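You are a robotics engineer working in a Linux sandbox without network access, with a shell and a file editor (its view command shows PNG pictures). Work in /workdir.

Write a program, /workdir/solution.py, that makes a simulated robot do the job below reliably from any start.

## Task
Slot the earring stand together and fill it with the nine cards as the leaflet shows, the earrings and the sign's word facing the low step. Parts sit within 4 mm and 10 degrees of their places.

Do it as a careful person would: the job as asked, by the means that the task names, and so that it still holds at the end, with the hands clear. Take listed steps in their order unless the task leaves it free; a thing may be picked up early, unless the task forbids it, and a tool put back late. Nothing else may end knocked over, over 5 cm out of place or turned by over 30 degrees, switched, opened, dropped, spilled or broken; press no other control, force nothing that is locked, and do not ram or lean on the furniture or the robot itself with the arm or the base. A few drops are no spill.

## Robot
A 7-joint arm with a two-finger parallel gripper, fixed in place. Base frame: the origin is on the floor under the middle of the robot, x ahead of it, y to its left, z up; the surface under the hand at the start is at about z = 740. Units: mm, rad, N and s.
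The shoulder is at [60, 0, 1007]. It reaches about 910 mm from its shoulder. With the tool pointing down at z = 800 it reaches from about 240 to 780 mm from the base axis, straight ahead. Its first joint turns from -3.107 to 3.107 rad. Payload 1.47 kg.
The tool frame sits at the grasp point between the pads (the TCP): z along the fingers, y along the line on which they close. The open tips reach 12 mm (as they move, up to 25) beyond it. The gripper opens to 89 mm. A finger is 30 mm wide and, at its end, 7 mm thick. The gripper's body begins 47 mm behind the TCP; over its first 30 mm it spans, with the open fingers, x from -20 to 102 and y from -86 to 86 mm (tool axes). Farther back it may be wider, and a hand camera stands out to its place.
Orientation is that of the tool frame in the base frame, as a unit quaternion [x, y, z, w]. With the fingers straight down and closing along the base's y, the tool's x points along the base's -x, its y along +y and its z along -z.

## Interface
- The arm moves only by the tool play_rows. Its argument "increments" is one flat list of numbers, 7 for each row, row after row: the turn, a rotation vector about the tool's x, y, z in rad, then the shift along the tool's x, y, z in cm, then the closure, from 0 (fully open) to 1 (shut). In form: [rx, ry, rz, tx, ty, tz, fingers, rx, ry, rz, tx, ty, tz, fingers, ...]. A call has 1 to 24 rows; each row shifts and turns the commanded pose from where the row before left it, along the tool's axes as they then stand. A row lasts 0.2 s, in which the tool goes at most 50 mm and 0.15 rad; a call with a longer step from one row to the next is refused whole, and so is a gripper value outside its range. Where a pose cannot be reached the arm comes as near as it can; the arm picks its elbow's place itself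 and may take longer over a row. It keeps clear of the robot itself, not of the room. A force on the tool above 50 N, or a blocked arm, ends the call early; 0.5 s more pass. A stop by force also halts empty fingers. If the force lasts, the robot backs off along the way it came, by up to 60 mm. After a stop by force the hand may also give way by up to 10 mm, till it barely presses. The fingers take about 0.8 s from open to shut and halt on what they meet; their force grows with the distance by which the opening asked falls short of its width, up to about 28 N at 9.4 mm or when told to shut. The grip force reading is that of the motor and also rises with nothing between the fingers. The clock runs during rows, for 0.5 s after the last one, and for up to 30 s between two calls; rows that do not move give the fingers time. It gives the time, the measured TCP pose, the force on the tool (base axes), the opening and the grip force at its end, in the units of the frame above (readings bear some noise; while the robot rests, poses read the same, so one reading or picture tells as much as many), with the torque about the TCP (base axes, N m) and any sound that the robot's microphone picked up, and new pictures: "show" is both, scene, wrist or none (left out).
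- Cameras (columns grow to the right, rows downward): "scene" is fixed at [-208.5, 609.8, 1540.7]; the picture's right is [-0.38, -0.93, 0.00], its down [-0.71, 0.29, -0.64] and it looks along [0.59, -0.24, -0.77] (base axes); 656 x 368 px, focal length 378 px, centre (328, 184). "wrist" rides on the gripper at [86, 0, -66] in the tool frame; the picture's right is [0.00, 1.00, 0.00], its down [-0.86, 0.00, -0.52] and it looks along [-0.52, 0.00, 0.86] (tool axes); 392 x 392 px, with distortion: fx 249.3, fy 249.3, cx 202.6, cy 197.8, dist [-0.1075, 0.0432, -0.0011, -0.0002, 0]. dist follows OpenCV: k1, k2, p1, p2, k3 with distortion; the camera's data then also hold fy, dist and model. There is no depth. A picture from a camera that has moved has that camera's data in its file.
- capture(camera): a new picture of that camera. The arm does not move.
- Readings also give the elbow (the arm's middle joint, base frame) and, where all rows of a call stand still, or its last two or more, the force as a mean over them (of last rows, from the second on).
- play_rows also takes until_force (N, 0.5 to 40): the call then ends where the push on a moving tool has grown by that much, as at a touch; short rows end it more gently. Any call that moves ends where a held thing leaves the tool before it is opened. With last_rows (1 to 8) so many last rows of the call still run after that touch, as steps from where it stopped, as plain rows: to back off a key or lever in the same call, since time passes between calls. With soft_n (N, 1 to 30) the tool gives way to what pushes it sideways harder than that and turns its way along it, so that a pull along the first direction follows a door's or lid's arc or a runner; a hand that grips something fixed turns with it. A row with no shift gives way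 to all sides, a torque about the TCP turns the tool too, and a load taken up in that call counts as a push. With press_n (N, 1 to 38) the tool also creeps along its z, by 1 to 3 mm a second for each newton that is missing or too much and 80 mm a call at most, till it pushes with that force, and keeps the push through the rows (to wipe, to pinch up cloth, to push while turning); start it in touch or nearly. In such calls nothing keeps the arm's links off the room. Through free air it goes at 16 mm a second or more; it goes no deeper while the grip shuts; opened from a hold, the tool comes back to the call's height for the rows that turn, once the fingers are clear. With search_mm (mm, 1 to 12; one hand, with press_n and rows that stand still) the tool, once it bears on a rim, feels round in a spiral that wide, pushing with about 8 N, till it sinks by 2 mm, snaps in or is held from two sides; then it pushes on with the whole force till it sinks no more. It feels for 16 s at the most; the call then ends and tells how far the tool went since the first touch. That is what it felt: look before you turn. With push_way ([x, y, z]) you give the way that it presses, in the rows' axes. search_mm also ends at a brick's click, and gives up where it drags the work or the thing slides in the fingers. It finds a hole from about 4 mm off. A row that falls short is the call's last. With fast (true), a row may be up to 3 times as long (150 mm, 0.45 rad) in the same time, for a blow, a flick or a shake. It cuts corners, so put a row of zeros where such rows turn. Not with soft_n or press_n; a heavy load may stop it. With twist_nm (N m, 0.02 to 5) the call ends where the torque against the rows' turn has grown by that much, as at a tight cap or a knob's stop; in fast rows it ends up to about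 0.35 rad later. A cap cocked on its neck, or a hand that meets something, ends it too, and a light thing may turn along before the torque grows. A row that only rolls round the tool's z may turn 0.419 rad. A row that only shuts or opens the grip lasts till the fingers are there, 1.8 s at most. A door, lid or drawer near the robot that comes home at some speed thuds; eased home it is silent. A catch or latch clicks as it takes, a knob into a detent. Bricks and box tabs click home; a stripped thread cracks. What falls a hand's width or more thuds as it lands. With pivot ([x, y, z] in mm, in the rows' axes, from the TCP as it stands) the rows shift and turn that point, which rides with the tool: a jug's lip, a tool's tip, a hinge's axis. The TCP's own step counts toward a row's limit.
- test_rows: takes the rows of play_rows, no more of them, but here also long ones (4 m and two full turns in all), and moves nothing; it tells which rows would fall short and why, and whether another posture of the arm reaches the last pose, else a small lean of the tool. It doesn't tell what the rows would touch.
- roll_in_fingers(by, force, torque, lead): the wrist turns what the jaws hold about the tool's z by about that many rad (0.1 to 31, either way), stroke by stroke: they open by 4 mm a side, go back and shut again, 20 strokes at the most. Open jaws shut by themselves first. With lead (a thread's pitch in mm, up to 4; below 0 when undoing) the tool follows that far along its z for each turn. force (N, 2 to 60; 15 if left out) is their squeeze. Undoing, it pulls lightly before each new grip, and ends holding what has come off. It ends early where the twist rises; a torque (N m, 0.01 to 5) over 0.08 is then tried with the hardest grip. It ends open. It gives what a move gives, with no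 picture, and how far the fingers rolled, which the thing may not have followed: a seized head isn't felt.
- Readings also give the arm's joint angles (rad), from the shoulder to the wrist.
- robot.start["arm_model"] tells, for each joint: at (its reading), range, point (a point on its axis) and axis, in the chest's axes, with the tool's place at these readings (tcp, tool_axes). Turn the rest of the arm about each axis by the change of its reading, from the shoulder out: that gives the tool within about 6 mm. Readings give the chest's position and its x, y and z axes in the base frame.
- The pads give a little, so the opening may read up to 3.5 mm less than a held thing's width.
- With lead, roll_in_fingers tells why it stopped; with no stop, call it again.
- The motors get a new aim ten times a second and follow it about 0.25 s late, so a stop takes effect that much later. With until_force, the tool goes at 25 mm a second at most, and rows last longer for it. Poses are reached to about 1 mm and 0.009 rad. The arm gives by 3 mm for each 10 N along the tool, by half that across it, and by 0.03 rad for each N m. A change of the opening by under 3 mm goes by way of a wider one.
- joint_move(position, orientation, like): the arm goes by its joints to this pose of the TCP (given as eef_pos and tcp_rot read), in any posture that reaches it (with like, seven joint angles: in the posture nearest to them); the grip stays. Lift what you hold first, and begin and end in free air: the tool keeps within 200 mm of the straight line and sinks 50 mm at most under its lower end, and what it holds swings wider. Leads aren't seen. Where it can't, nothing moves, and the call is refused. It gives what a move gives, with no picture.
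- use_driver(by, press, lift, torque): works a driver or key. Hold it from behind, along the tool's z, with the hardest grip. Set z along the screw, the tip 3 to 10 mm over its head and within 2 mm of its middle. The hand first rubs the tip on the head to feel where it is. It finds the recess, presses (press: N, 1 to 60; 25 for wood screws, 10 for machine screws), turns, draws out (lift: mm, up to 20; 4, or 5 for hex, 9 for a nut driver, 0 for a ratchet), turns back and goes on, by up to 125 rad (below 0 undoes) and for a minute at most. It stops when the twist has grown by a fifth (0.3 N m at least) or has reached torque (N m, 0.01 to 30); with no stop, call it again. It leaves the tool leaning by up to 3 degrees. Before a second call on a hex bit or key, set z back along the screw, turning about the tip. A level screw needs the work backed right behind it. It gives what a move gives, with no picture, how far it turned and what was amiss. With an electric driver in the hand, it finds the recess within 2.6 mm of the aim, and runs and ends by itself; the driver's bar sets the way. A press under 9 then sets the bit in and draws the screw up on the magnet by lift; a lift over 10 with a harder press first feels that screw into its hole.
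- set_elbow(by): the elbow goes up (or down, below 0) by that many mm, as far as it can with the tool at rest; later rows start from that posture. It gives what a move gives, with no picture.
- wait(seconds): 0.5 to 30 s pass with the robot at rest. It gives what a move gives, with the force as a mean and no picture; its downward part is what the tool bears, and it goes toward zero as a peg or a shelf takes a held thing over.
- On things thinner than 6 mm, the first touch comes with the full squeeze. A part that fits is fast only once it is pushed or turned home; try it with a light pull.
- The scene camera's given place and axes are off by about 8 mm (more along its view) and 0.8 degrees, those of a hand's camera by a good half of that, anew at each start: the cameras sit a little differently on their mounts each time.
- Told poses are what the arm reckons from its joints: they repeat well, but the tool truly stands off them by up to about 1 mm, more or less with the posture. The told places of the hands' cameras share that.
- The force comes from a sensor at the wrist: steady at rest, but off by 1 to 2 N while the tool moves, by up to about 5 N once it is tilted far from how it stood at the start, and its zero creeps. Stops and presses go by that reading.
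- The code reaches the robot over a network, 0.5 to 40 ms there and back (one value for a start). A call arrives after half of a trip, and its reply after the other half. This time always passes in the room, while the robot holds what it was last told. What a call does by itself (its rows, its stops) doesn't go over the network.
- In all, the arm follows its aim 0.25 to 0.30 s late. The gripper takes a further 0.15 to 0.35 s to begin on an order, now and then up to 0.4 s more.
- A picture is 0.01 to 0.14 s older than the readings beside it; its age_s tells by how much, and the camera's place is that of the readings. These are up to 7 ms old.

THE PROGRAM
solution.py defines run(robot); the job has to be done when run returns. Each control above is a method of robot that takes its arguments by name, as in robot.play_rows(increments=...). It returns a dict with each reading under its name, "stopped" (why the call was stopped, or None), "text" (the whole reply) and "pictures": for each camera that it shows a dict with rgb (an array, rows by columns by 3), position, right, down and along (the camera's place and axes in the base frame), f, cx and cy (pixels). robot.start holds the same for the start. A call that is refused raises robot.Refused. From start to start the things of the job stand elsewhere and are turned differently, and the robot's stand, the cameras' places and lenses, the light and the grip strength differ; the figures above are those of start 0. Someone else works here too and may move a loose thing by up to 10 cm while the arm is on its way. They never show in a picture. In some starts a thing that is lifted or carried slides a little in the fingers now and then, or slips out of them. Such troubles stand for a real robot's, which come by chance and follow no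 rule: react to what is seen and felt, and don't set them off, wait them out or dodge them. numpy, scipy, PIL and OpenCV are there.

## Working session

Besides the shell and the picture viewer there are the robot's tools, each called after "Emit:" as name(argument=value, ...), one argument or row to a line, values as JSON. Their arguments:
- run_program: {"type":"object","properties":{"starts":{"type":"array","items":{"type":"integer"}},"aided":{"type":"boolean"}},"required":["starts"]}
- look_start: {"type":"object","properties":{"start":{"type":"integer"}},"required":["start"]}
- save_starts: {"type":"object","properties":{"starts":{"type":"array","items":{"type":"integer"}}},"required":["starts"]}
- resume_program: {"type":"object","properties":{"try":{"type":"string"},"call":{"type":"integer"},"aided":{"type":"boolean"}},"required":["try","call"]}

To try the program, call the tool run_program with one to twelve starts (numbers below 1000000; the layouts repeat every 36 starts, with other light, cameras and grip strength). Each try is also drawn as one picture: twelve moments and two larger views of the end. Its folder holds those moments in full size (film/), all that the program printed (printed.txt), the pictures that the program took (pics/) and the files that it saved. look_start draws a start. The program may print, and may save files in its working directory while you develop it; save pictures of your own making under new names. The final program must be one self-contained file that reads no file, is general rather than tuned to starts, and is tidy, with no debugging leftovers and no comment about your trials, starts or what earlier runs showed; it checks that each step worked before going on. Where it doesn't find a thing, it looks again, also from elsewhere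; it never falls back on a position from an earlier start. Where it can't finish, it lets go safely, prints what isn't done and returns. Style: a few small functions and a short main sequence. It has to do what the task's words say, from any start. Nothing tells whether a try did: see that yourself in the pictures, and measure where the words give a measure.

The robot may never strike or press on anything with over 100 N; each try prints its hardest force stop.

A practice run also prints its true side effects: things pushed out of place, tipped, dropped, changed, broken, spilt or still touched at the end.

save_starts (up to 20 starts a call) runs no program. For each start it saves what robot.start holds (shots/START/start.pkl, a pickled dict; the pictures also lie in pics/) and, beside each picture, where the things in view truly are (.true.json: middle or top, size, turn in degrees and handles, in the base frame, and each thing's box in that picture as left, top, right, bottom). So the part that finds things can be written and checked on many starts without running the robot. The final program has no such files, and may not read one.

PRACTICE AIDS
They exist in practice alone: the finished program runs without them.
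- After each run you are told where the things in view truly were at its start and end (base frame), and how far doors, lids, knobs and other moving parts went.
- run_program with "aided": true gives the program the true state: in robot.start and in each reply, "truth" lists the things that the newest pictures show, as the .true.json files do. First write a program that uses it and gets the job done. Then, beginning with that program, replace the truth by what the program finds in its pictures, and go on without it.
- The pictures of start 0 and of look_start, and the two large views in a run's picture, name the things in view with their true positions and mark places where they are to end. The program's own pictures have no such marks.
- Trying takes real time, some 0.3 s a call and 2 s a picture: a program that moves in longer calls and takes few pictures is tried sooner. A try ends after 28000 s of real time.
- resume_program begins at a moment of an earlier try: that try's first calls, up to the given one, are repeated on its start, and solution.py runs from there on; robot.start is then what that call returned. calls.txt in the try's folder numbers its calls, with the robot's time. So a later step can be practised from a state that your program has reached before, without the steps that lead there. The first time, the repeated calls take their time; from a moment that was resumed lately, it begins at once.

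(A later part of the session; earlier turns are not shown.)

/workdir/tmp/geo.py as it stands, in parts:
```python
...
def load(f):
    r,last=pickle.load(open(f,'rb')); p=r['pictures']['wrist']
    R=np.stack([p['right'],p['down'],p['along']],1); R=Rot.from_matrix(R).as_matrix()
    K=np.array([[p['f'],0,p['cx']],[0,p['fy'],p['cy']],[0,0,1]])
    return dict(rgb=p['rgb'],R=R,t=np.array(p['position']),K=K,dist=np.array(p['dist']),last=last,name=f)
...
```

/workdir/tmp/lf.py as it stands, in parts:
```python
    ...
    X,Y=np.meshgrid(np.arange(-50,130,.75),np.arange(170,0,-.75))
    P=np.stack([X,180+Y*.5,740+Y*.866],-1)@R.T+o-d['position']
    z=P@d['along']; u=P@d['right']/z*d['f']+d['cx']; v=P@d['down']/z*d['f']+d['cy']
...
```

```bash
cd /workdir; mkdir -p src; cat > src/a_geom.py <<'E'
"""Slot the earring stand together and fill it with the nine cards (mm, rad, N).

Every part is found by fitting its outline to the hand camera's pictures. Poses are
4x4 matrices in the base frame. A part's own x is its length, y its thickness, z up.
"""
import itertools

import cv2
import numpy as np
from scipy.optimize import least_squares
from scipy.spatial.transform import Rotation

# The leaflet's plan: one row for each rail from the low step up, left to right.
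LEAFLET = [["red disc", "teal disc", "yellow disc"],
           ["teal drop", "yellow drop", "red drop"],
           ["yellow bar", "red bar", "teal bar"]]
SIDE_X = 85.0
SEATS = [(-52.0, 22.0), (-8.0, 56.0), (36.0, 90.0)]
CARD_X = [-54.0, 0.0, 54.0]
POST_NOTCH = (64.8, 157.3)
BOARD_THICKNESS = 12.0


class Trouble(Exception):
    """A step did not work."""


# ---------------------------------------------------------------- geometry

def pose(shift=(0, 0, 0), turn=(0, 0, 0)):
    T = np.eye(4)
    T[:3, :3] = cv2.Rodrigues(np.array(turn, float))[0]
    T[:3, 3] = shift
    return T


def turned(x=0.0, y=0.0, z=0.0):
    return pose(turn=(x, y, z))


def raised(T, height):
    return pose((0, 0, height)) @ T


def inv(T):
    return np.linalg.inv(T)


def apply(T, points):
    return np.asarray(points, float) @ T[:3, :3].T + T[:3, 3]


def twist(T):
    """Shift and rotation vector of a pose."""
    return np.r_[T[:3, 3], Rotation.from_matrix(T[:3, :3]).as_rotvec()]


def untwist(x):
    return pose(x[:3], x[3:6])


def unit(v):
    return v / np.maximum(np.linalg.norm(v, axis=-1, keepdims=True), 1e-9)


def wrap(angle):
    return (angle + np.pi) % (2 * np.pi) - np.pi


def outline_edges(outline, half, step):
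    """Samples (point, tangent, two face normals) on the edges of an x-z outline, y = +-half."""
    corners = np.array([(x, 0, z) for x, z in outline], float)
    tangents = unit(np.roll(corners, -1, 0) - corners)
    normals = np.cross([0, 1, 0], tangents)
    across = np.array([0.0, 1.0, 0.0])
    edges = []
    for i, corner in enumerate(corners):
        length = np.linalg.norm(corners[(i + 1) % len(corners)] - corner)
        for s, side in itertools.product(spread(length, step), (across, -across)):
            edges.append([corner + s * tangents[i] + half * side, tangents[i], normals[i], side])
        for s in spread(2 * half, step):
            edges.append([corner + (s - half) * across, across, normals[i - 1], normals[i]])
    return np.array(edges)


def spread(length, step):
    """Sample places along an edge; short edges are sampled more densely."""
    count = int(max(length / step, min(length / 1.5, 6), 2))
    return (np.arange(count) + 1) * length / (count + 1)


def box_edges(box, step):
    x0, x1, y0, y1, z0, z1 = box
    edges = outline_edges([(x0, z0), (x1, z0), (x1, z1), (x0, z1)], (y1 - y0) / 2, step)
    edges[:, 0, 1] += (y0 + y1) / 2
    return edges


def rim_edges(x, y, z, half_x, half_y, step):
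    """Samples round a rectangle that is drawn on an upward face."""
    edges = box_edges((x - half_x, x + half_x, y - half_y, y + half_y, z - 1, z), step)
    edges = edges[edges[:, 0, 2] > z - 1e-6]
    edges[:, 2:] = (0, 0, 1)
    return edges


class Shape:
    """Edge samples for seeing a thing, and boxes (x0, x1, y0, y1, z0, z1) that fill it."""

    def __init__(self, edges, boxes):
        self.edges = np.concatenate(edges)
        self.boxes = np.array(boxes, float)
        self.corners = np.array([c for b in self.boxes
                                 for c in itertools.product(b[:2], b[2:4], b[4:])])


def flat_shape(columns, half, step, marks=(), extra=()):
    """A shape made of adjoining upright columns (x0, x1, bottom, top)."""
    under = [p for x0, x1, z, _ in columns for p in ((x0, z), (x1, z))]
    over = [p for x0, x1, _, z in columns for p in ((x0, z), (x1, z))]
    ring = under + over[::-1]
    outline = [p for p in ring if ring.count(p) == 1]
    boxes = [(x0, x1, -half, half, z0, z1) for x0, x1, z0, z1 in columns]
    return Shape([outline_edges(outline, half, step), *marks], boxes + list(extra))


def notched(bottom, top, depth):
    xs = [-100, -SIDE_X - 3.4, -SIDE_X + 3.4, SIDE_X - 3.4, SIDE_X + 3.4, 100]
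    return [(xs[i], xs[i + 1], bottom + depth * (i % 2), top) for i in range(5)]


BASE = flat_shape([(-110, 110, -18, 0)], 80, 6,
                  [rim_edges(x, 0, 0, 4.7, 51.7, 12) for x in (-SIDE_X, SIDE_X)])
SIDE = flat_shape([(-72, -64.4, 0, 27), (-64.4, -50, 0, 22), (-50, -39.6, -11.5, 22),
                   (-39.6, -25.5, -11.5, 27), (-25.5, -20.4, -11.5, 61), (-20.4, 4.4, -11.5, 56),
                   (4.4, 18.5, -11.5, 61), (18.5, 23.6, -11.5, 95), (23.6, 48.4, -11.5, 90),
                   (48.4, 50, -11.5, 95), (50, 55.8, 0, 95), (55.8, 62.4, 0, 173.5),
                   (62.4, 67.2, 0, 157.3), (67.2, 73.7, 0, 173.5)], 3, 6)
RAIL = flat_shape(notched(-9, 9, 6), 12, 6, [rim_edges(x, 0, 9, 22.9, 2.8, 6) for x in CARD_X])
SIGN = flat_shape(notched(0, 42, 8), 2, 6)
CARD = flat_shape([(-21, 21, 0, 56)], 0.8, 3, extra=[(-19, 19, -6, -0.8, 13, 38)])

# The board's own frame lies on its mat, under the middle of the base as it is laid out.
CARD_HOLDERS = [(x, y) for y in (-150, -95, -40) for x in (-312, -250, -188)]
SIDE_HOLDERS = [(200, 52), (290, 52)]
SIGN_HOLDER = (-240, 65)
HOLDERS = ([(-345, -155, y - 12, y + 12, 0, 14) for y in (-150, -95, -40)]
           + [(x - 12, x + 12, y - 62, y + 62, 0, 14) for x, y in SIDE_HOLDERS]
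           + [(x - 8, x + 8, 53, 77, 0, 14) for x in (-295, -185)])
BOARD = Shape([rim_edges(0, -25, 0, 349, 149, 10)] + [box_edges(b, 10) for b in HOLDERS[:5]],
              [(-355, 355, -180, 130, -BOARD_THICKNESS, 0)] + HOLDERS)


class Part:
    def __init__(self, name, shape, place=None):
        self.name, self.shape, self.pose = name, shape, place


def solids(T, boxes):
    """Boxes in the base frame, as rows of middle, half size and the three axes."""
    boxes = np.asarray(boxes, float)
    low, high = boxes[:, ::2], boxes[:, 1::2]
    axes = np.broadcast_to(T[:3, :3].T, (len(boxes), 3, 3))
    return np.concatenate([apply(T, (low + high) / 2)[:, None], (high - low)[:, None] / 2, axes], 1)


def solids_of(parts):
    return np.concatenate([np.zeros((0, 5, 3))]
                          + [solids(p.pose, p.shape.boxes) for p in parts if p.pose is not None])


def clearance(ones, others, enough=30.0):
    """The least gap between two sets of solids along their separating axes."""
    reach = [np.einsum("nk,nkj->nj", s[:, 1], np.abs(s[:, 2:])) for s in (ones, others)]
    apart = np.abs(ones[:, None, 0] - others[None, :, 0]) - reach[0][:, None] - reach[1][None]
    i, j = np.nonzero(apart.max(2) < enough)
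    if not len(i):
        return enough
    a, b = ones[i], others[j]
    crossed = np.cross(a[:, 2:, None], b[:, None, 2:]).reshape(-1, 9, 3)
    axes = np.concatenate([a[:, 2:], b[:, 2:], unit(crossed + 1e-6)], 1)
    gaps = np.abs(axes @ (a[:, 0] - b[:, 0])[..., None])
    for s in (a, b):
        gaps -= np.abs(axes @ s[:, 2:].transpose(0, 2, 1)) @ s[:, 1, :, None]
    return min(enough, gaps.max(1).min())


def hidden(points, eye, blocks):
    """Which points have a solid between them and the eye."""
    if not len(blocks) or not len(points):
        return np.zeros(len(points), bool)
    axes = blocks[:, 2:]
    start = np.einsum("bkj,bj->bk", axes, eye - blocks[:, 0])[:, :, None]
    rays = axes @ (points - eye).T + 1e-9
    half = blocks[:, 1, :, None]
    first, second = (-half - start) / rays, (half - start) / rays
    enter = np.maximum(np.minimum(first, second).max(1), 0)
    leave = np.minimum(np.maximum(first, second).min(1), 1)
    return np.maximum(leave - enter, 0).sum(0) * np.linalg.norm(points - eye, axis=1) > 0.9


def fingertip(width):
    """How far the tips reach beyond the TCP at this opening."""
    return np.sqrt(55 ** 2 - (width / 2 - 9) ** 2) - 30.5


def finger_boxes(width, margin=0.0):
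    tip, inner = fingertip(width), width / 2
    boxes = [(-16, 16, inner, inner + 7, tip - 16, tip), (-16, 16, inner, inner + 12, tip - 39, tip - 16),
             (-19, 19, inner + 1, inner + 24, tip - 54, tip - 39), (-19, 19, inner + 5, inner + 42, -90, tip - 54)]
    boxes = np.array(boxes) + margin * np.array([-1, 1, 0, 1, -1, 1])
    return np.r_[boxes, boxes[:, [0, 1, 3, 2, 4, 5]] * [1, 1, -1, -1, 1, 1]]


E
cat > src/b_vision.py <<'E'
# ---------------------------------------------------------------- seeing

class View:
    """One picture with its camera; mount corrects the camera's told place."""

    def __init__(self, picture, mount, fingers=np.zeros((0, 5, 3))):
        axes = np.stack([picture[k] for k in ("right", "down", "along")], 1)
        self.told = pose(picture["position"], Rotation.from_matrix(axes).as_rotvec())
        self.pose = self.told @ mount
        self.focal = np.array([picture["f"], picture.get("fy", picture["f"])])
        self.centre = np.array([picture["cx"], picture["cy"]]) - 0.5
        self.dist = np.array(picture.get("dist", np.zeros(5)), float)
        self.rgb = picture["rgb"].astype(np.float32)
        self.fingers = fingers
        r, g, b = np.moveaxis(np.log(self.rgb + 40), 2, 0)
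        colour = cv2.GaussianBlur(np.dstack([r - g, g - b]), (0, 0), 0.6)
        self.tones = np.dstack([(r + g + b) / 3, 2.2 * colour])

    def pixels(self, local):
        """Pixels of points that are given in the camera's frame."""
        x, y = np.moveaxis(np.clip(local[..., :2] / np.maximum(local[..., 2:], 1), -3, 3), -1, 0)
        k1, k2, p1, p2, k3 = self.dist
        r2 = x * x + y * y
        scale = 1 + r2 * (k1 + r2 * (k2 + r2 * k3))
        bent = np.stack([x * scale + 2 * p1 * x * y + p2 * (r2 + 2 * x * x),
                         y * scale + 2 * p2 * x * y + p1 * (r2 + 2 * y * y)], -1)
        return bent * self.focal + self.centre

    def project(self, points):
        return self.pixels(apply(inv(self.pose), points))

    def inside(self, uv, margin=3):
        return ((uv > margin) & (uv < np.array(self.rgb.shape[1::-1]) - 1 - margin)).all(-1)

    def sees(self, points, blocks):
        seen = self.inside(self.project(points))
        seen[seen] = ~hidden(points[seen], self.pose[:3, 3], np.r_[blocks, self.fingers])
        return seen


def sample(image, uv, method=cv2.INTER_LINEAR):
    return cv2.remap(image, uv.astype(np.float32), None, method, borderMode=cv2.BORDER_REPLICATE)


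class Trace:
    """The visible edge samples of a shape in a view, and the contrast found across each."""

    STEP = 0.5

    def __init__(self, view, shape, T, blocks, reach):
        edges = shape.edges
        points = apply(T, edges[:, 0])
        sight = unit(view.pose[:3, 3] - points) @ T[:3, :3]
        facing = np.einsum("nkj,nj->nk", edges[:, 2:], sight)
        keep = (facing.max(1) > 0.02) & (np.abs(np.sum(edges[:, 1] * sight, 1)) < 0.99)
        keep[keep] = view.sees(points[keep], np.r_[blocks, solids(T, shape.boxes)])
        self.view, self.local, self.points = view, edges[keep, 0], points[keep]
        self.weight = np.where(facing[keep].min(1) < 0.02, 1.0, 0.4)
        self.uv = view.project(self.points)
        self.along = unit(view.project(self.points + 0.2 * edges[keep, 1] @ T[:3, :3].T) - self.uv)
        self.normal = self.along[:, ::-1] * [1, -1]
        self.offsets = np.arange(-reach, reach + 0.1, self.STEP)
        self.contrast = self.profiles() if keep.any() else np.zeros((0, len(self.offsets)))

    def profiles(self):
        across = np.r_[self.offsets[0] - self.STEP, self.offsets, self.offsets[-1] + self.STEP]
        line = self.uv[:, None] + across[:, None] * self.normal[:, None]
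        tones = sum(sample(self.view.tones, line + s * self.along[:, None], cv2.INTER_CUBIC)
                    for s in (-0.9, 0, 0.9)) / 3
        return np.linalg.norm(tones[:, 2:] - tones[:, :-2], axis=2)

    def jacobian(self, frame):
        """How many pixels each sample moves across its edge for a small twist of the frame."""
        axes = frame[:3, :3].T
        moves = [*axes, *(np.cross(axis, self.points - frame[:3, 3]) for axis in axes)]
        return np.stack([np.sum((self.view.project(self.points + 1e-4 * m) - self.uv) * self.normal, 1)
                         for m in moves], 1) * 1e4

    def peaks(self, width):
        """Offset and trust of the likeliest edge near each sample."""
        c = self.contrast
        is_peak = (c[:, 1:-1] >= c[:, :-2]) & (c[:, 1:-1] > c[:, 2:])
        merit = is_peak * np.sqrt(c[:, 1:-1]) * np.exp(-0.5 * (self.offsets[1:-1] / width) ** 2)
        rows, k = np.arange(len(c)), merit.argmax(1) + 1
        left, top, right = c[rows, k - 1], c[rows, k], c[rows, k + 1]
        fine = np.clip(0.5 * (left - right) / np.minimum(left - 2 * top + right, -1e-6), -0.5, 0.5)
        return self.offsets[k] + fine * self.STEP, strength(top) * is_peak[rows, k - 1]


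def strength(contrast):
    return contrast ** 2 / (contrast ** 2 + 0.09 ** 2)


def best_shift(traces, frame, sigma):
    """Random search for the twist that lays most samples on edges."""
    J = np.concatenate([t.jacobian(frame) for t in traces]) * sigma / Trace.STEP
    weight = np.concatenate([t.weight for t in traces])
    contrast = np.concatenate([t.contrast for t in traces])
    table = (contrast / (contrast + 0.15)).astype(np.float32)
    rows, size = np.arange(len(table))[:, None], table.shape[1]
    noise = np.random.default_rng(0).normal(size=(7, 600, 6))
    tries = noise[0] * np.linspace(0, 1.3, 600)[:, None]
    for blur, draw in zip((6, 5, 4, 3, 2, 1.5), noise[1:]):
        smooth = cv2.GaussianBlur(table, (0, 1), blur * min(1, size / 60 + 0.3))
        index = np.clip(np.rint(J @ tries.T + size // 2), 0, size - 1).astype(int)
        merit = weight @ smooth[rows, index] / weight.sum() - 0.003 * np.sum(tries ** 2, 1)
        best = tries[np.argsort(-merit)[:30]]
        step = np.linalg.cholesky(inv(J.T @ J / len(J) / (0.6 * blur) ** 2 + 5 * np.eye(6)))
        tries = np.r_[best, np.repeat(best, 20, 0) + draw @ step.T]
    return best[0] * sigma


def fit(shape, guess, views, blocks, sigma, pivot=(0, 0, 0)):
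    """Refine a pose that is known to within sigma (a twist about the part's point pivot).

    Gives the pose and the share of its visible outline that lies on edges.
    """
    sigma, joint, T = np.array(sigma, float), pose(pivot), guess
    traces = [Trace(v, shape, T, blocks, 1) for v in views]
    if sum(len(t.uv) for t in traces) < 6:
        return guess, 0.0
    sway = np.concatenate([np.linalg.norm(t.jacobian(T @ joint) * sigma, axis=1) for t in traces])
    reach = int(np.clip(2.5 * np.percentile(sway, 90) + 3, 4, 60))
    shift = best_shift([Trace(v, shape, T, blocks, reach) for v in views], T @ joint, sigma)
    T = T @ joint @ untwist(shift) @ inv(joint)
    for width in (2.5, 1.8, 1.3, 1.3):
        traces = [Trace(v, shape, T, blocks, 4) for v in views]
        J = np.concatenate([t.jacobian(T @ joint) for t in traces])
        offset, trust = np.concatenate([t.peaks(width) for t in traces], 1)
        weight = np.concatenate([t.weight for t in traces])
        drift, step = twist(inv(guess @ joint) @ T @ joint), np.zeros(6)
        for _ in range(5):
            w = weight * trust / (1 + ((offset - J @ step) / (0.45 * width)) ** 2)
            step = np.linalg.solve(J.T * w @ J + np.diag(sigma ** -2), J.T @ (w * offset) - drift / sigma ** 2)
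        T = T @ joint @ untwist(step) @ inv(joint)
    on_edge = trust * np.exp(-0.5 * ((offset - J @ step) / 0.8) ** 2)
    return T, weight @ on_edge / (weight.sum() + 2)


E
cat > tmp/t1.py <<'E'
import pickle,time
exec(open('src/a_geom.py').read()+open('src/b_vision.py').read())
np.set_printoptions(suppress=True,linewidth=200)
x=np.load('tmp/h8e.npy'); mount=pose(x[3:6],x[:3]); B=pose(np.array([325.3,473.8,752])+x[6:9],(0,0,-np.pi/4))
def L(n,r='005'):
    p,l=pickle.load(open(f'runs/{r}_start8/{n}.pkl','rb'))
    T=pose(l['eef_pos'],Rotation.from_quat(l['tcp_rot']).as_rotvec())
    return View(p['pictures']['wrist'],mount,solids(T,finger_boxes(l['gripper_width'],1.5)))
P=[Part('board',BOARD,B),Part('base',BASE,B@pose((0,0,18)))]+[Part('side',SIDE,B@pose((x,y,14),(0,0,np.pi/2))) for x,y in SIDE_HOLDERS]+[Part('rail',RAIL,B@pose((245,y,9))) for y in(-52,-106,-160)]+[Part('sign',SIGN,B@pose((-260,65,0)))]+[Part('card',CARD,B@pose((x,y+.6,5),(.15,0,0))) for x,y in CARD_HOLDERS]
ims=[]; g=np.random.default_rng(1)
for n,names in [('b1',['base','board']),('s7',['side','rail','board']),('s8',['side']),('r1',['rail']),('c0',['card','board']),('g0',['sign'])]:
    v=L(n); im=cv2.resize(v.rgb[...,::-1].astype('u1'),None,fx=1.7,fy=1.7,interpolation=cv2.INTER_CUBIC)
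    for p in P:
        if p.name not in names: continue
        bl=solids_of([q for q in P if q is not p])
        sig={'side':[2,2,.5,.02,.005,.01],'card':[2,2,.5,.05,.01,.02],'sign':[8,2,.5,.03,.003,.01],'rail':[6,6,3,.1,.02,.05]}.get(p.name,[8,8,.5,.002,.002,.03])
        res=[]
        for k in range(6):
            t=time.time(); T,s=fit(p.shape,p.pose@untwist(g.normal(size=6)*sig*.7),[v],bl,sig); res.append([*twist(inv(p.pose)@T)*[1,1,1,57,57,57],s])
        print(n,p.name,np.median(res,0).round(2),np.std(res,0).round(2),round(time.time()-t,2))
        for u in Trace(v,p.shape,T,bl,2).uv: cv2.circle(im,tuple(np.rint(((u+.5)*1.7-.5)*16).astype(int)),12,(0,0,255),-1,cv2.LINE_AA,4)
    ims.append(im[::-1,::-1])
cv2.imwrite('tmp/v.png',np.vstack([np.hstack(ims[:3]),np.hstack(ims[3:])]))
E
python3 tmp/t1.py
```

```text
b1 board [-0.31 -0.18 -0.09  0.01  0.05  0.24  0.78] [9.06 0.12 0.06 0.07 0.03 0.04 0.1 ] 0.01
b1 base [ 0.47 -0.08 -0.76  0.   -0.04  0.03  0.83] [0.02 0.03 0.03 0.04 0.05 0.01 0.  ] 0.02
s7 board [ 0.09  0.34 -0.01  0.03 -0.06  0.13  0.65] [0.08 0.1  0.24 0.03 0.06 0.04 0.  ] 0.02
s7 side [ 0.53 -0.17 -0.28 -0.09  0.12  0.16  0.72] [0.29 0.16 0.25 0.1  0.14 0.13 0.03] 0.02
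s7 side [ 0.41 -0.26  0.07 -0.11  0.2   0.02  0.74] [0.08 0.11 0.21 0.04 0.03 0.06 0.  ] 0.02
s7 rail [ 0.41  0.04  0.59 -1.23 -0.22  0.07  0.81] [0.13 0.23 0.32 0.51 0.43 0.29 0.  ] 0.02
s7 rail [ 0.46 -0.73 -0.17 -2.16 -0.38  0.13  0.84] [0.11 0.29 0.34 0.28 0.48 0.35 0.01] 0.02
s7 rail [ 0.59 -1.07 -0.4  -1.55 -0.31  0.14  0.84] [0.07 0.2  0.25 0.47 0.38 0.25 0.  ] 0.02
s8 side [ 0.41 -0.34 -0.16 -0.21  0.17  0.01  0.76] [0.19 0.02 0.17 0.02 0.06 0.02 0.  ] 0.02
s8 side [ 0.23 -0.31  0.19 -0.13  0.16 -0.01  0.72] [0.06 0.04 0.28 0.07 0.03 0.04 0.  ] 0.02
r1 rail [-0.15 -0.07 -0.08  0.18  0.08  0.04  0.75] [0.02 0.03 0.08 0.08 0.05 0.02 0.  ] 0.02
r1 rail [-0.29  0.05  0.35  1.63  0.28 -0.01  0.81] [0.73 0.17 0.3  1.23 0.3  0.02 0.03] 0.02
r1 rail [-0.09 -0.27 -0.35 -0.15  0.01  0.01  0.76] [0.61 0.05 0.15 0.12 0.16 0.06 0.03] 0.02
c0 board [ 0.22 -0.32  0.18 -0.    0.01 -0.01  0.81] [0.01 0.04 0.04 0.06 0.05 0.01 0.02] 0.02
c0 card [ 0.41 -0.49  0.39  2.08  0.05  0.37  0.66] [0.15 0.51 0.39 0.61 0.2  0.22 0.01] 0.01
c0 card [ 0.88 -0.53  0.22  2.44  0.11  0.54  0.65] [0.31 0.42 0.25 0.38 0.25 0.34 0.01] 0.01
c0 card [ 1.88 -0.46  0.08  2.54  0.26  0.3   0.67] [0.86 0.2  0.45 0.14 0.38 0.71 0.02] 0.01
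c0 card [ 0.47  0.03  0.17  2.46 -0.09  0.22  0.67] [0.27 0.35 0.33 0.42 0.36 0.22 0.01] 0.01
c0 card [ 1.3  -0.16  0.23  2.24 -0.36  0.77  0.75] [0.29 0.11 0.27 0.15 0.43 0.11 0.01] 0.01
c0 card [ 1.   -0.13 -0.11  1.86  0.03  0.74  0.76] [1.77 0.27 0.23 0.28 0.35 0.42 0.07] 0.01
c0 card [ 0.5   0.    0.22  0.6   0.14 -0.38  0.56] [0.4  1.04 0.31 1.05 0.37 0.14 0.02] 0.01
c0 card [ 1.46 -2.65 -0.04 -2.12 -0.13 -0.12  0.58] [0.62 0.87 0.22 1.76 0.15 0.56 0.05] 0.01
c0 card [ 1.32 -2.49  0.07 -1.06 -0.02  0.25  0.7 ] [0.66 0.22 0.33 0.25 0.43 0.4  0.01] 0.01
g0 sign [ 1.02  0.32 -0.11 -0.68 -0.02  0.38  0.76] [1.   0.79 0.49 1.07 0.04 0.02 0.02] 0.01
```

View /workdir/tmp/v.png

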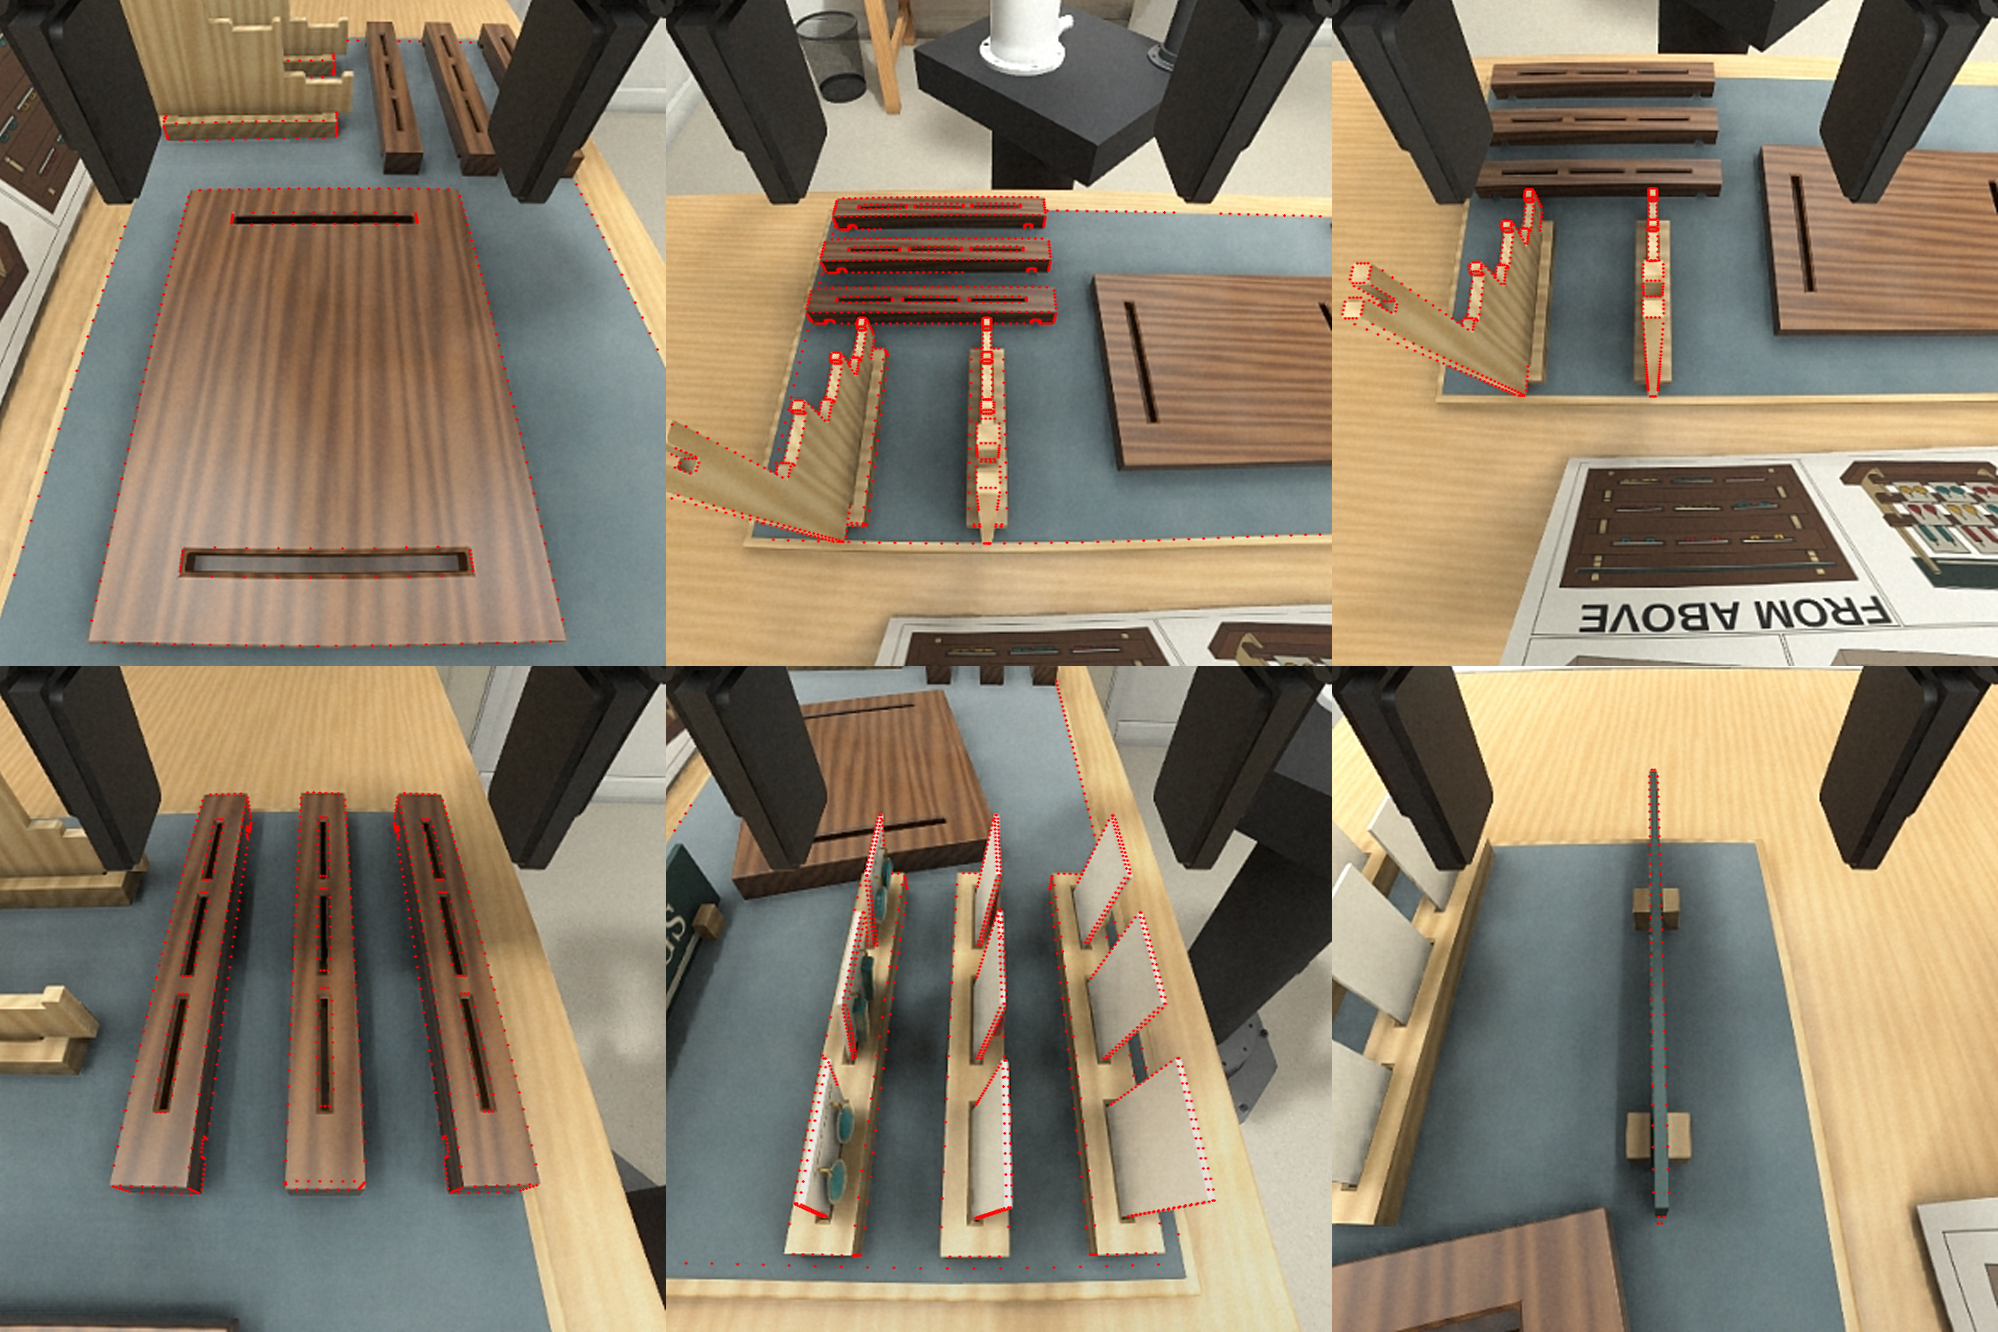

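```bash
cd /workdir; sed -i 's/rim_edges(0, -25, 0, 349, 149, 10)/rim_edges(0, -25, 0, 354, 149, 10)/; s/(-355, 355, -180, 130/(-360, 360, -180, 130/' src/a_geom.py
cat > tmp/common.py <<'E'
import pickle,time,json,glob,sys,os
exec(''.join(open(f).read() for f in sorted(glob.glob('/workdir/src/[a-y]_*.py'))))
np.set_printoptions(suppress=True,linewidth=200)
def true_board(s):
    t=json.load(open(f'/workdir/shots/{s%36}/pics/000_scene.true.json'))['things']
    sg=[x for x in t if 'sign' in x['name']][0]
    R=turned(z=np.radians(sg['yaw']))
    return pose(np.array(sg['centre'])-apply(R,[-240,65,21]))@R
E
cat > tmp/col.py <<'E'
exec(open('tmp/common.py').read())
for s in range(36):
    d=pickle.load(open(f'shots/{s}/start.pkl','rb')); B=true_board(s); out=[]
    for cam in ('scene','wrist'):
        T=pose(d['eef_pos'],Rotation.from_quat(d['tcp_rot']).as_rotvec())
        v=View(d['pictures'][cam],np.eye(4),solids(T,finger_boxes(89,5)))
        for n,(x0,x1,y0,y1,z) in dict(mat=(-100,50,-160,-110,0),base=(-60,60,-50,50,18),table=(420,520,-150,-50,-12)).items():
            P=apply(B,[(x,y,z) for x in np.linspace(x0,x1,12) for y in np.linspace(y0,y1,8)]); ok=v.sees(P,np.zeros((0,5,3)))
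            if ok.sum()<10: out.append(f'{n} '+' '*16); continue
            c=np.median(sample(v.rgb,v.project(P[ok])[None])[0],0); l=np.log(c)
            out.append(f'{n} {c.mean():4.0f} {l[0]-l[1]:5.2f} {l[1]-l[2]:5.2f}')
    print(f'{s:2}',' | '.join(out), apply(inv(B),[60,0,0])[:2].round())
E
python3 tmp/col.py
```

```text
 0 mat  117 -0.14 -0.05 | base   97  0.28  0.26 | table  122  0.21  0.40 | mat  128 -0.17 -0.07 | base  123  0.17  0.14 | table  146  0.16  0.35 [  97. -572.]
 1 mat  118 -0.19 -0.09 | base   93  0.21  0.19 | table  116  0.16  0.34 | mat  138 -0.13 -0.04 | base                  | table  152  0.20  0.37 [  97. -623.]
 2 mat  135 -0.15 -0.06 | base   99  0.25  0.22 | table  144  0.14  0.28 | mat  117 -0.15 -0.07 | base   95  0.27  0.23 | table                  [ 205. -505.]
 3 mat  115 -0.12 -0.04 | base   99  0.31  0.28 | table  155  0.20  0.37 | mat  107 -0.16 -0.01 | base  112  0.22  0.23 | table  151  0.19  0.40 [ 147. -523.]
 4 mat  125 -0.11 -0.04 | base   89  0.31  0.31 | table  127  0.20  0.40 | mat  130 -0.16 -0.04 | base  148  0.14  0.14 | table  169  0.18  0.38 [  97. -572.]
 5 mat  124 -0.08 -0.02 | base   89  0.34  0.30 | table                  | mat  127 -0.12 -0.03 | base  114  0.29  0.22 | table                  [ 205. -505.]
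 6 mat  117 -0.12  0.01 | base   97  0.31  0.32 | table  171  0.18  0.32 | mat  142 -0.10 -0.01 | base  112  0.30  0.30 | table  154  0.22  0.34 [  97. -572.]
 7 mat  121 -0.12 -0.02 | base  100  0.30  0.29 | table  126  0.22  0.42 | mat  144 -0.15 -0.02 | base                  | table  152  0.18  0.37 [  97. -523.]
 8 mat  136 -0.13 -0.02 | base  100  0.28  0.29 | table  138  0.18  0.38 | mat  144 -0.13 -0.02 | base  164  0.14  0.13 | table  169  0.20  0.40 [ 147. -523.]
 9 mat  132 -0.12 -0.04 | base   95  0.31  0.28 | table  134  0.18  0.32 | mat  155 -0.14 -0.05 | base                  | table  161  0.17  0.36 [  97. -623.]
10 mat  130 -0.17 -0.12 | base   90  0.25  0.21 | table  138  0.09  0.25 | mat  140 -0.19 -0.12 | base  115  0.20  0.13 | table                  [ 197. -573.]
11 mat  103 -0.14 -0.09 | base   80  0.27  0.23 | table  134  0.15  0.26 | mat  116 -0.17 -0.09 | base   93  0.24  0.23 | table                  [  47. -573.]
12 mat   93 -0.14 -0.04 | base   74  0.25  0.24 | table                  | mat  100 -0.13 -0.05 | base   73  0.30  0.30 | table                  [  48. -523.]
13 mat  151 -0.05 -0.01 | base  107  0.36  0.33 | table  151  0.25  0.41 | mat  158 -0.10 -0.03 | base  147  0.23  0.21 | table  178  0.22  0.37 [ 197. -573.]
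14 mat  105 -0.09 -0.01 | base   94  0.32  0.27 | table  122  0.27  0.44 | mat  123 -0.13 -0.02 | base  106  0.26  0.25 | table  141  0.20  0.41 [ 147. -622.]
15 mat  141 -0.15 -0.07 | base  111  0.23  0.19 | table  161  0.15  0.26 | mat  141 -0.19 -0.08 | base  148  0.11  0.08 | table                  [  97. -523.]
16 mat  111 -0.16 -0.06 | base   81  0.26  0.27 | table  166  0.13  0.27 | mat  105 -0.13 -0.02 | base   84  0.29  0.28 | table                  [  97. -523.]
17 mat  115 -0.17 -0.07 | base  102  0.20  0.17 | table  147  0.13  0.26 | mat  119 -0.18 -0.07 | base  105  0.23  0.20 | table                  [  97. -523.]
18 mat  130 -0.06 -0.04 | base   95  0.34  0.28 | table                  | mat  118 -0.11 -0.06 | base   93  0.30  0.24 | table                  [  47. -573.]
19 mat   97 -0.12 -0.05 | base   69  0.29  0.27 | table  100  0.23  0.39 | mat  109 -0.17 -0.06 | base  103  0.20  0.17 | table                  [  47. -472.]
20 mat  166 -0.13 -0.02 | base  112  0.29  0.31 | table  137  0.21  0.40 | mat                  | base                  | table  124  0.21  0.42 [ 197. -573.]
21 mat   96 -0.11  0.00 | base   72  0.32  0.29 | table  111  0.25  0.43 | mat  129 -0.10  0.00 | base  108  0.29  0.27 | table  146  0.24  0.43 [ 198. -523.]
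22 mat  113 -0.16 -0.06 | base   95  0.23  0.19 | table  152  0.16  0.26 | mat  111 -0.19 -0.08 | base   84  0.23  0.22 | table                  [  97. -473.]
23 mat   87 -0.11 -0.04 | base   85  0.25  0.18 | table  124  0.22  0.32 | mat  107 -0.13 -0.02 | base   83  0.31  0.32 | table                  [ 147. -472.]
24 mat  110 -0.20 -0.11 | base   78  0.24  0.21 | table  113  0.15  0.31 | mat  134 -0.21 -0.10 | base  128  0.15  0.09 | table  156  0.14  0.34 [  47. -573.]
25 mat  110 -0.11 -0.03 | base   77  0.30  0.29 | table                  | mat  106 -0.18 -0.08 | base   78  0.25  0.23 | table                  [  48. -523.]
26 mat  118 -0.11 -0.03 | base  104  0.27  0.22 | table  122  0.24  0.40 | mat  142 -0.14 -0.05 | base  134  0.20  0.19 | table  150  0.19  0.36 [ 147. -472.]
27 mat   95 -0.08 -0.01 | base   77  0.34  0.29 | table  117  0.26  0.44 | mat  133 -0.08  0.00 | base  107  0.32  0.28 | table  150  0.24  0.43 [ 147. -622.]
28 mat  100 -0.14 -0.10 | base   73  0.28  0.23 | table  130  0.16  0.27 | mat  114 -0.17 -0.11 | base   93  0.25  0.20 | table                  [  47. -573.]
29 mat  104 -0.10 -0.00 | base   82  0.35  0.36 | table  114  0.25  0.44 | mat                  | base                  | table  142  0.20  0.41 [ 147. -573.]
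30 mat   83 -0.16 -0.07 | base   74  0.25  0.20 | table   99  0.21  0.33 | mat  134 -0.16 -0.04 | base  124  0.23  0.23 | table  158  0.18  0.36 [ 205. -505.]
31 mat  104 -0.18 -0.07 | base   87  0.20  0.19 | table  135  0.14  0.30 | mat  101 -0.22 -0.08 | base  101  0.14  0.11 | table                  [  97. -572.]
32 mat  106 -0.09 -0.04 | base   82  0.31  0.23 | table                  | mat  115 -0.14 -0.05 | base  101  0.24  0.18 | table                  [ 198. -523.]
33 mat  121 -0.18 -0.10 | base  104  0.23  0.18 | table  134  0.17  0.34 | mat  132 -0.17 -0.07 | base  137  0.13  0.12 | table  148  0.17  0.33 [ 197. -573.]
34 mat  105 -0.08 -0.01 | base   83  0.35  0.31 | table  124  0.26  0.42 | mat  117 -0.14 -0.01 | base  115  0.24  0.21 | table  157  0.21  0.40 [ 155. -455.]
35 mat   87  0.03  0.12 | base   78  0.34  0.35 | table  122  0.24  0.46 | mat   86 -0.02  0.08 | base   82  0.33  0.29 | table  121  0.26  0.43 [ 147. -472.]
```

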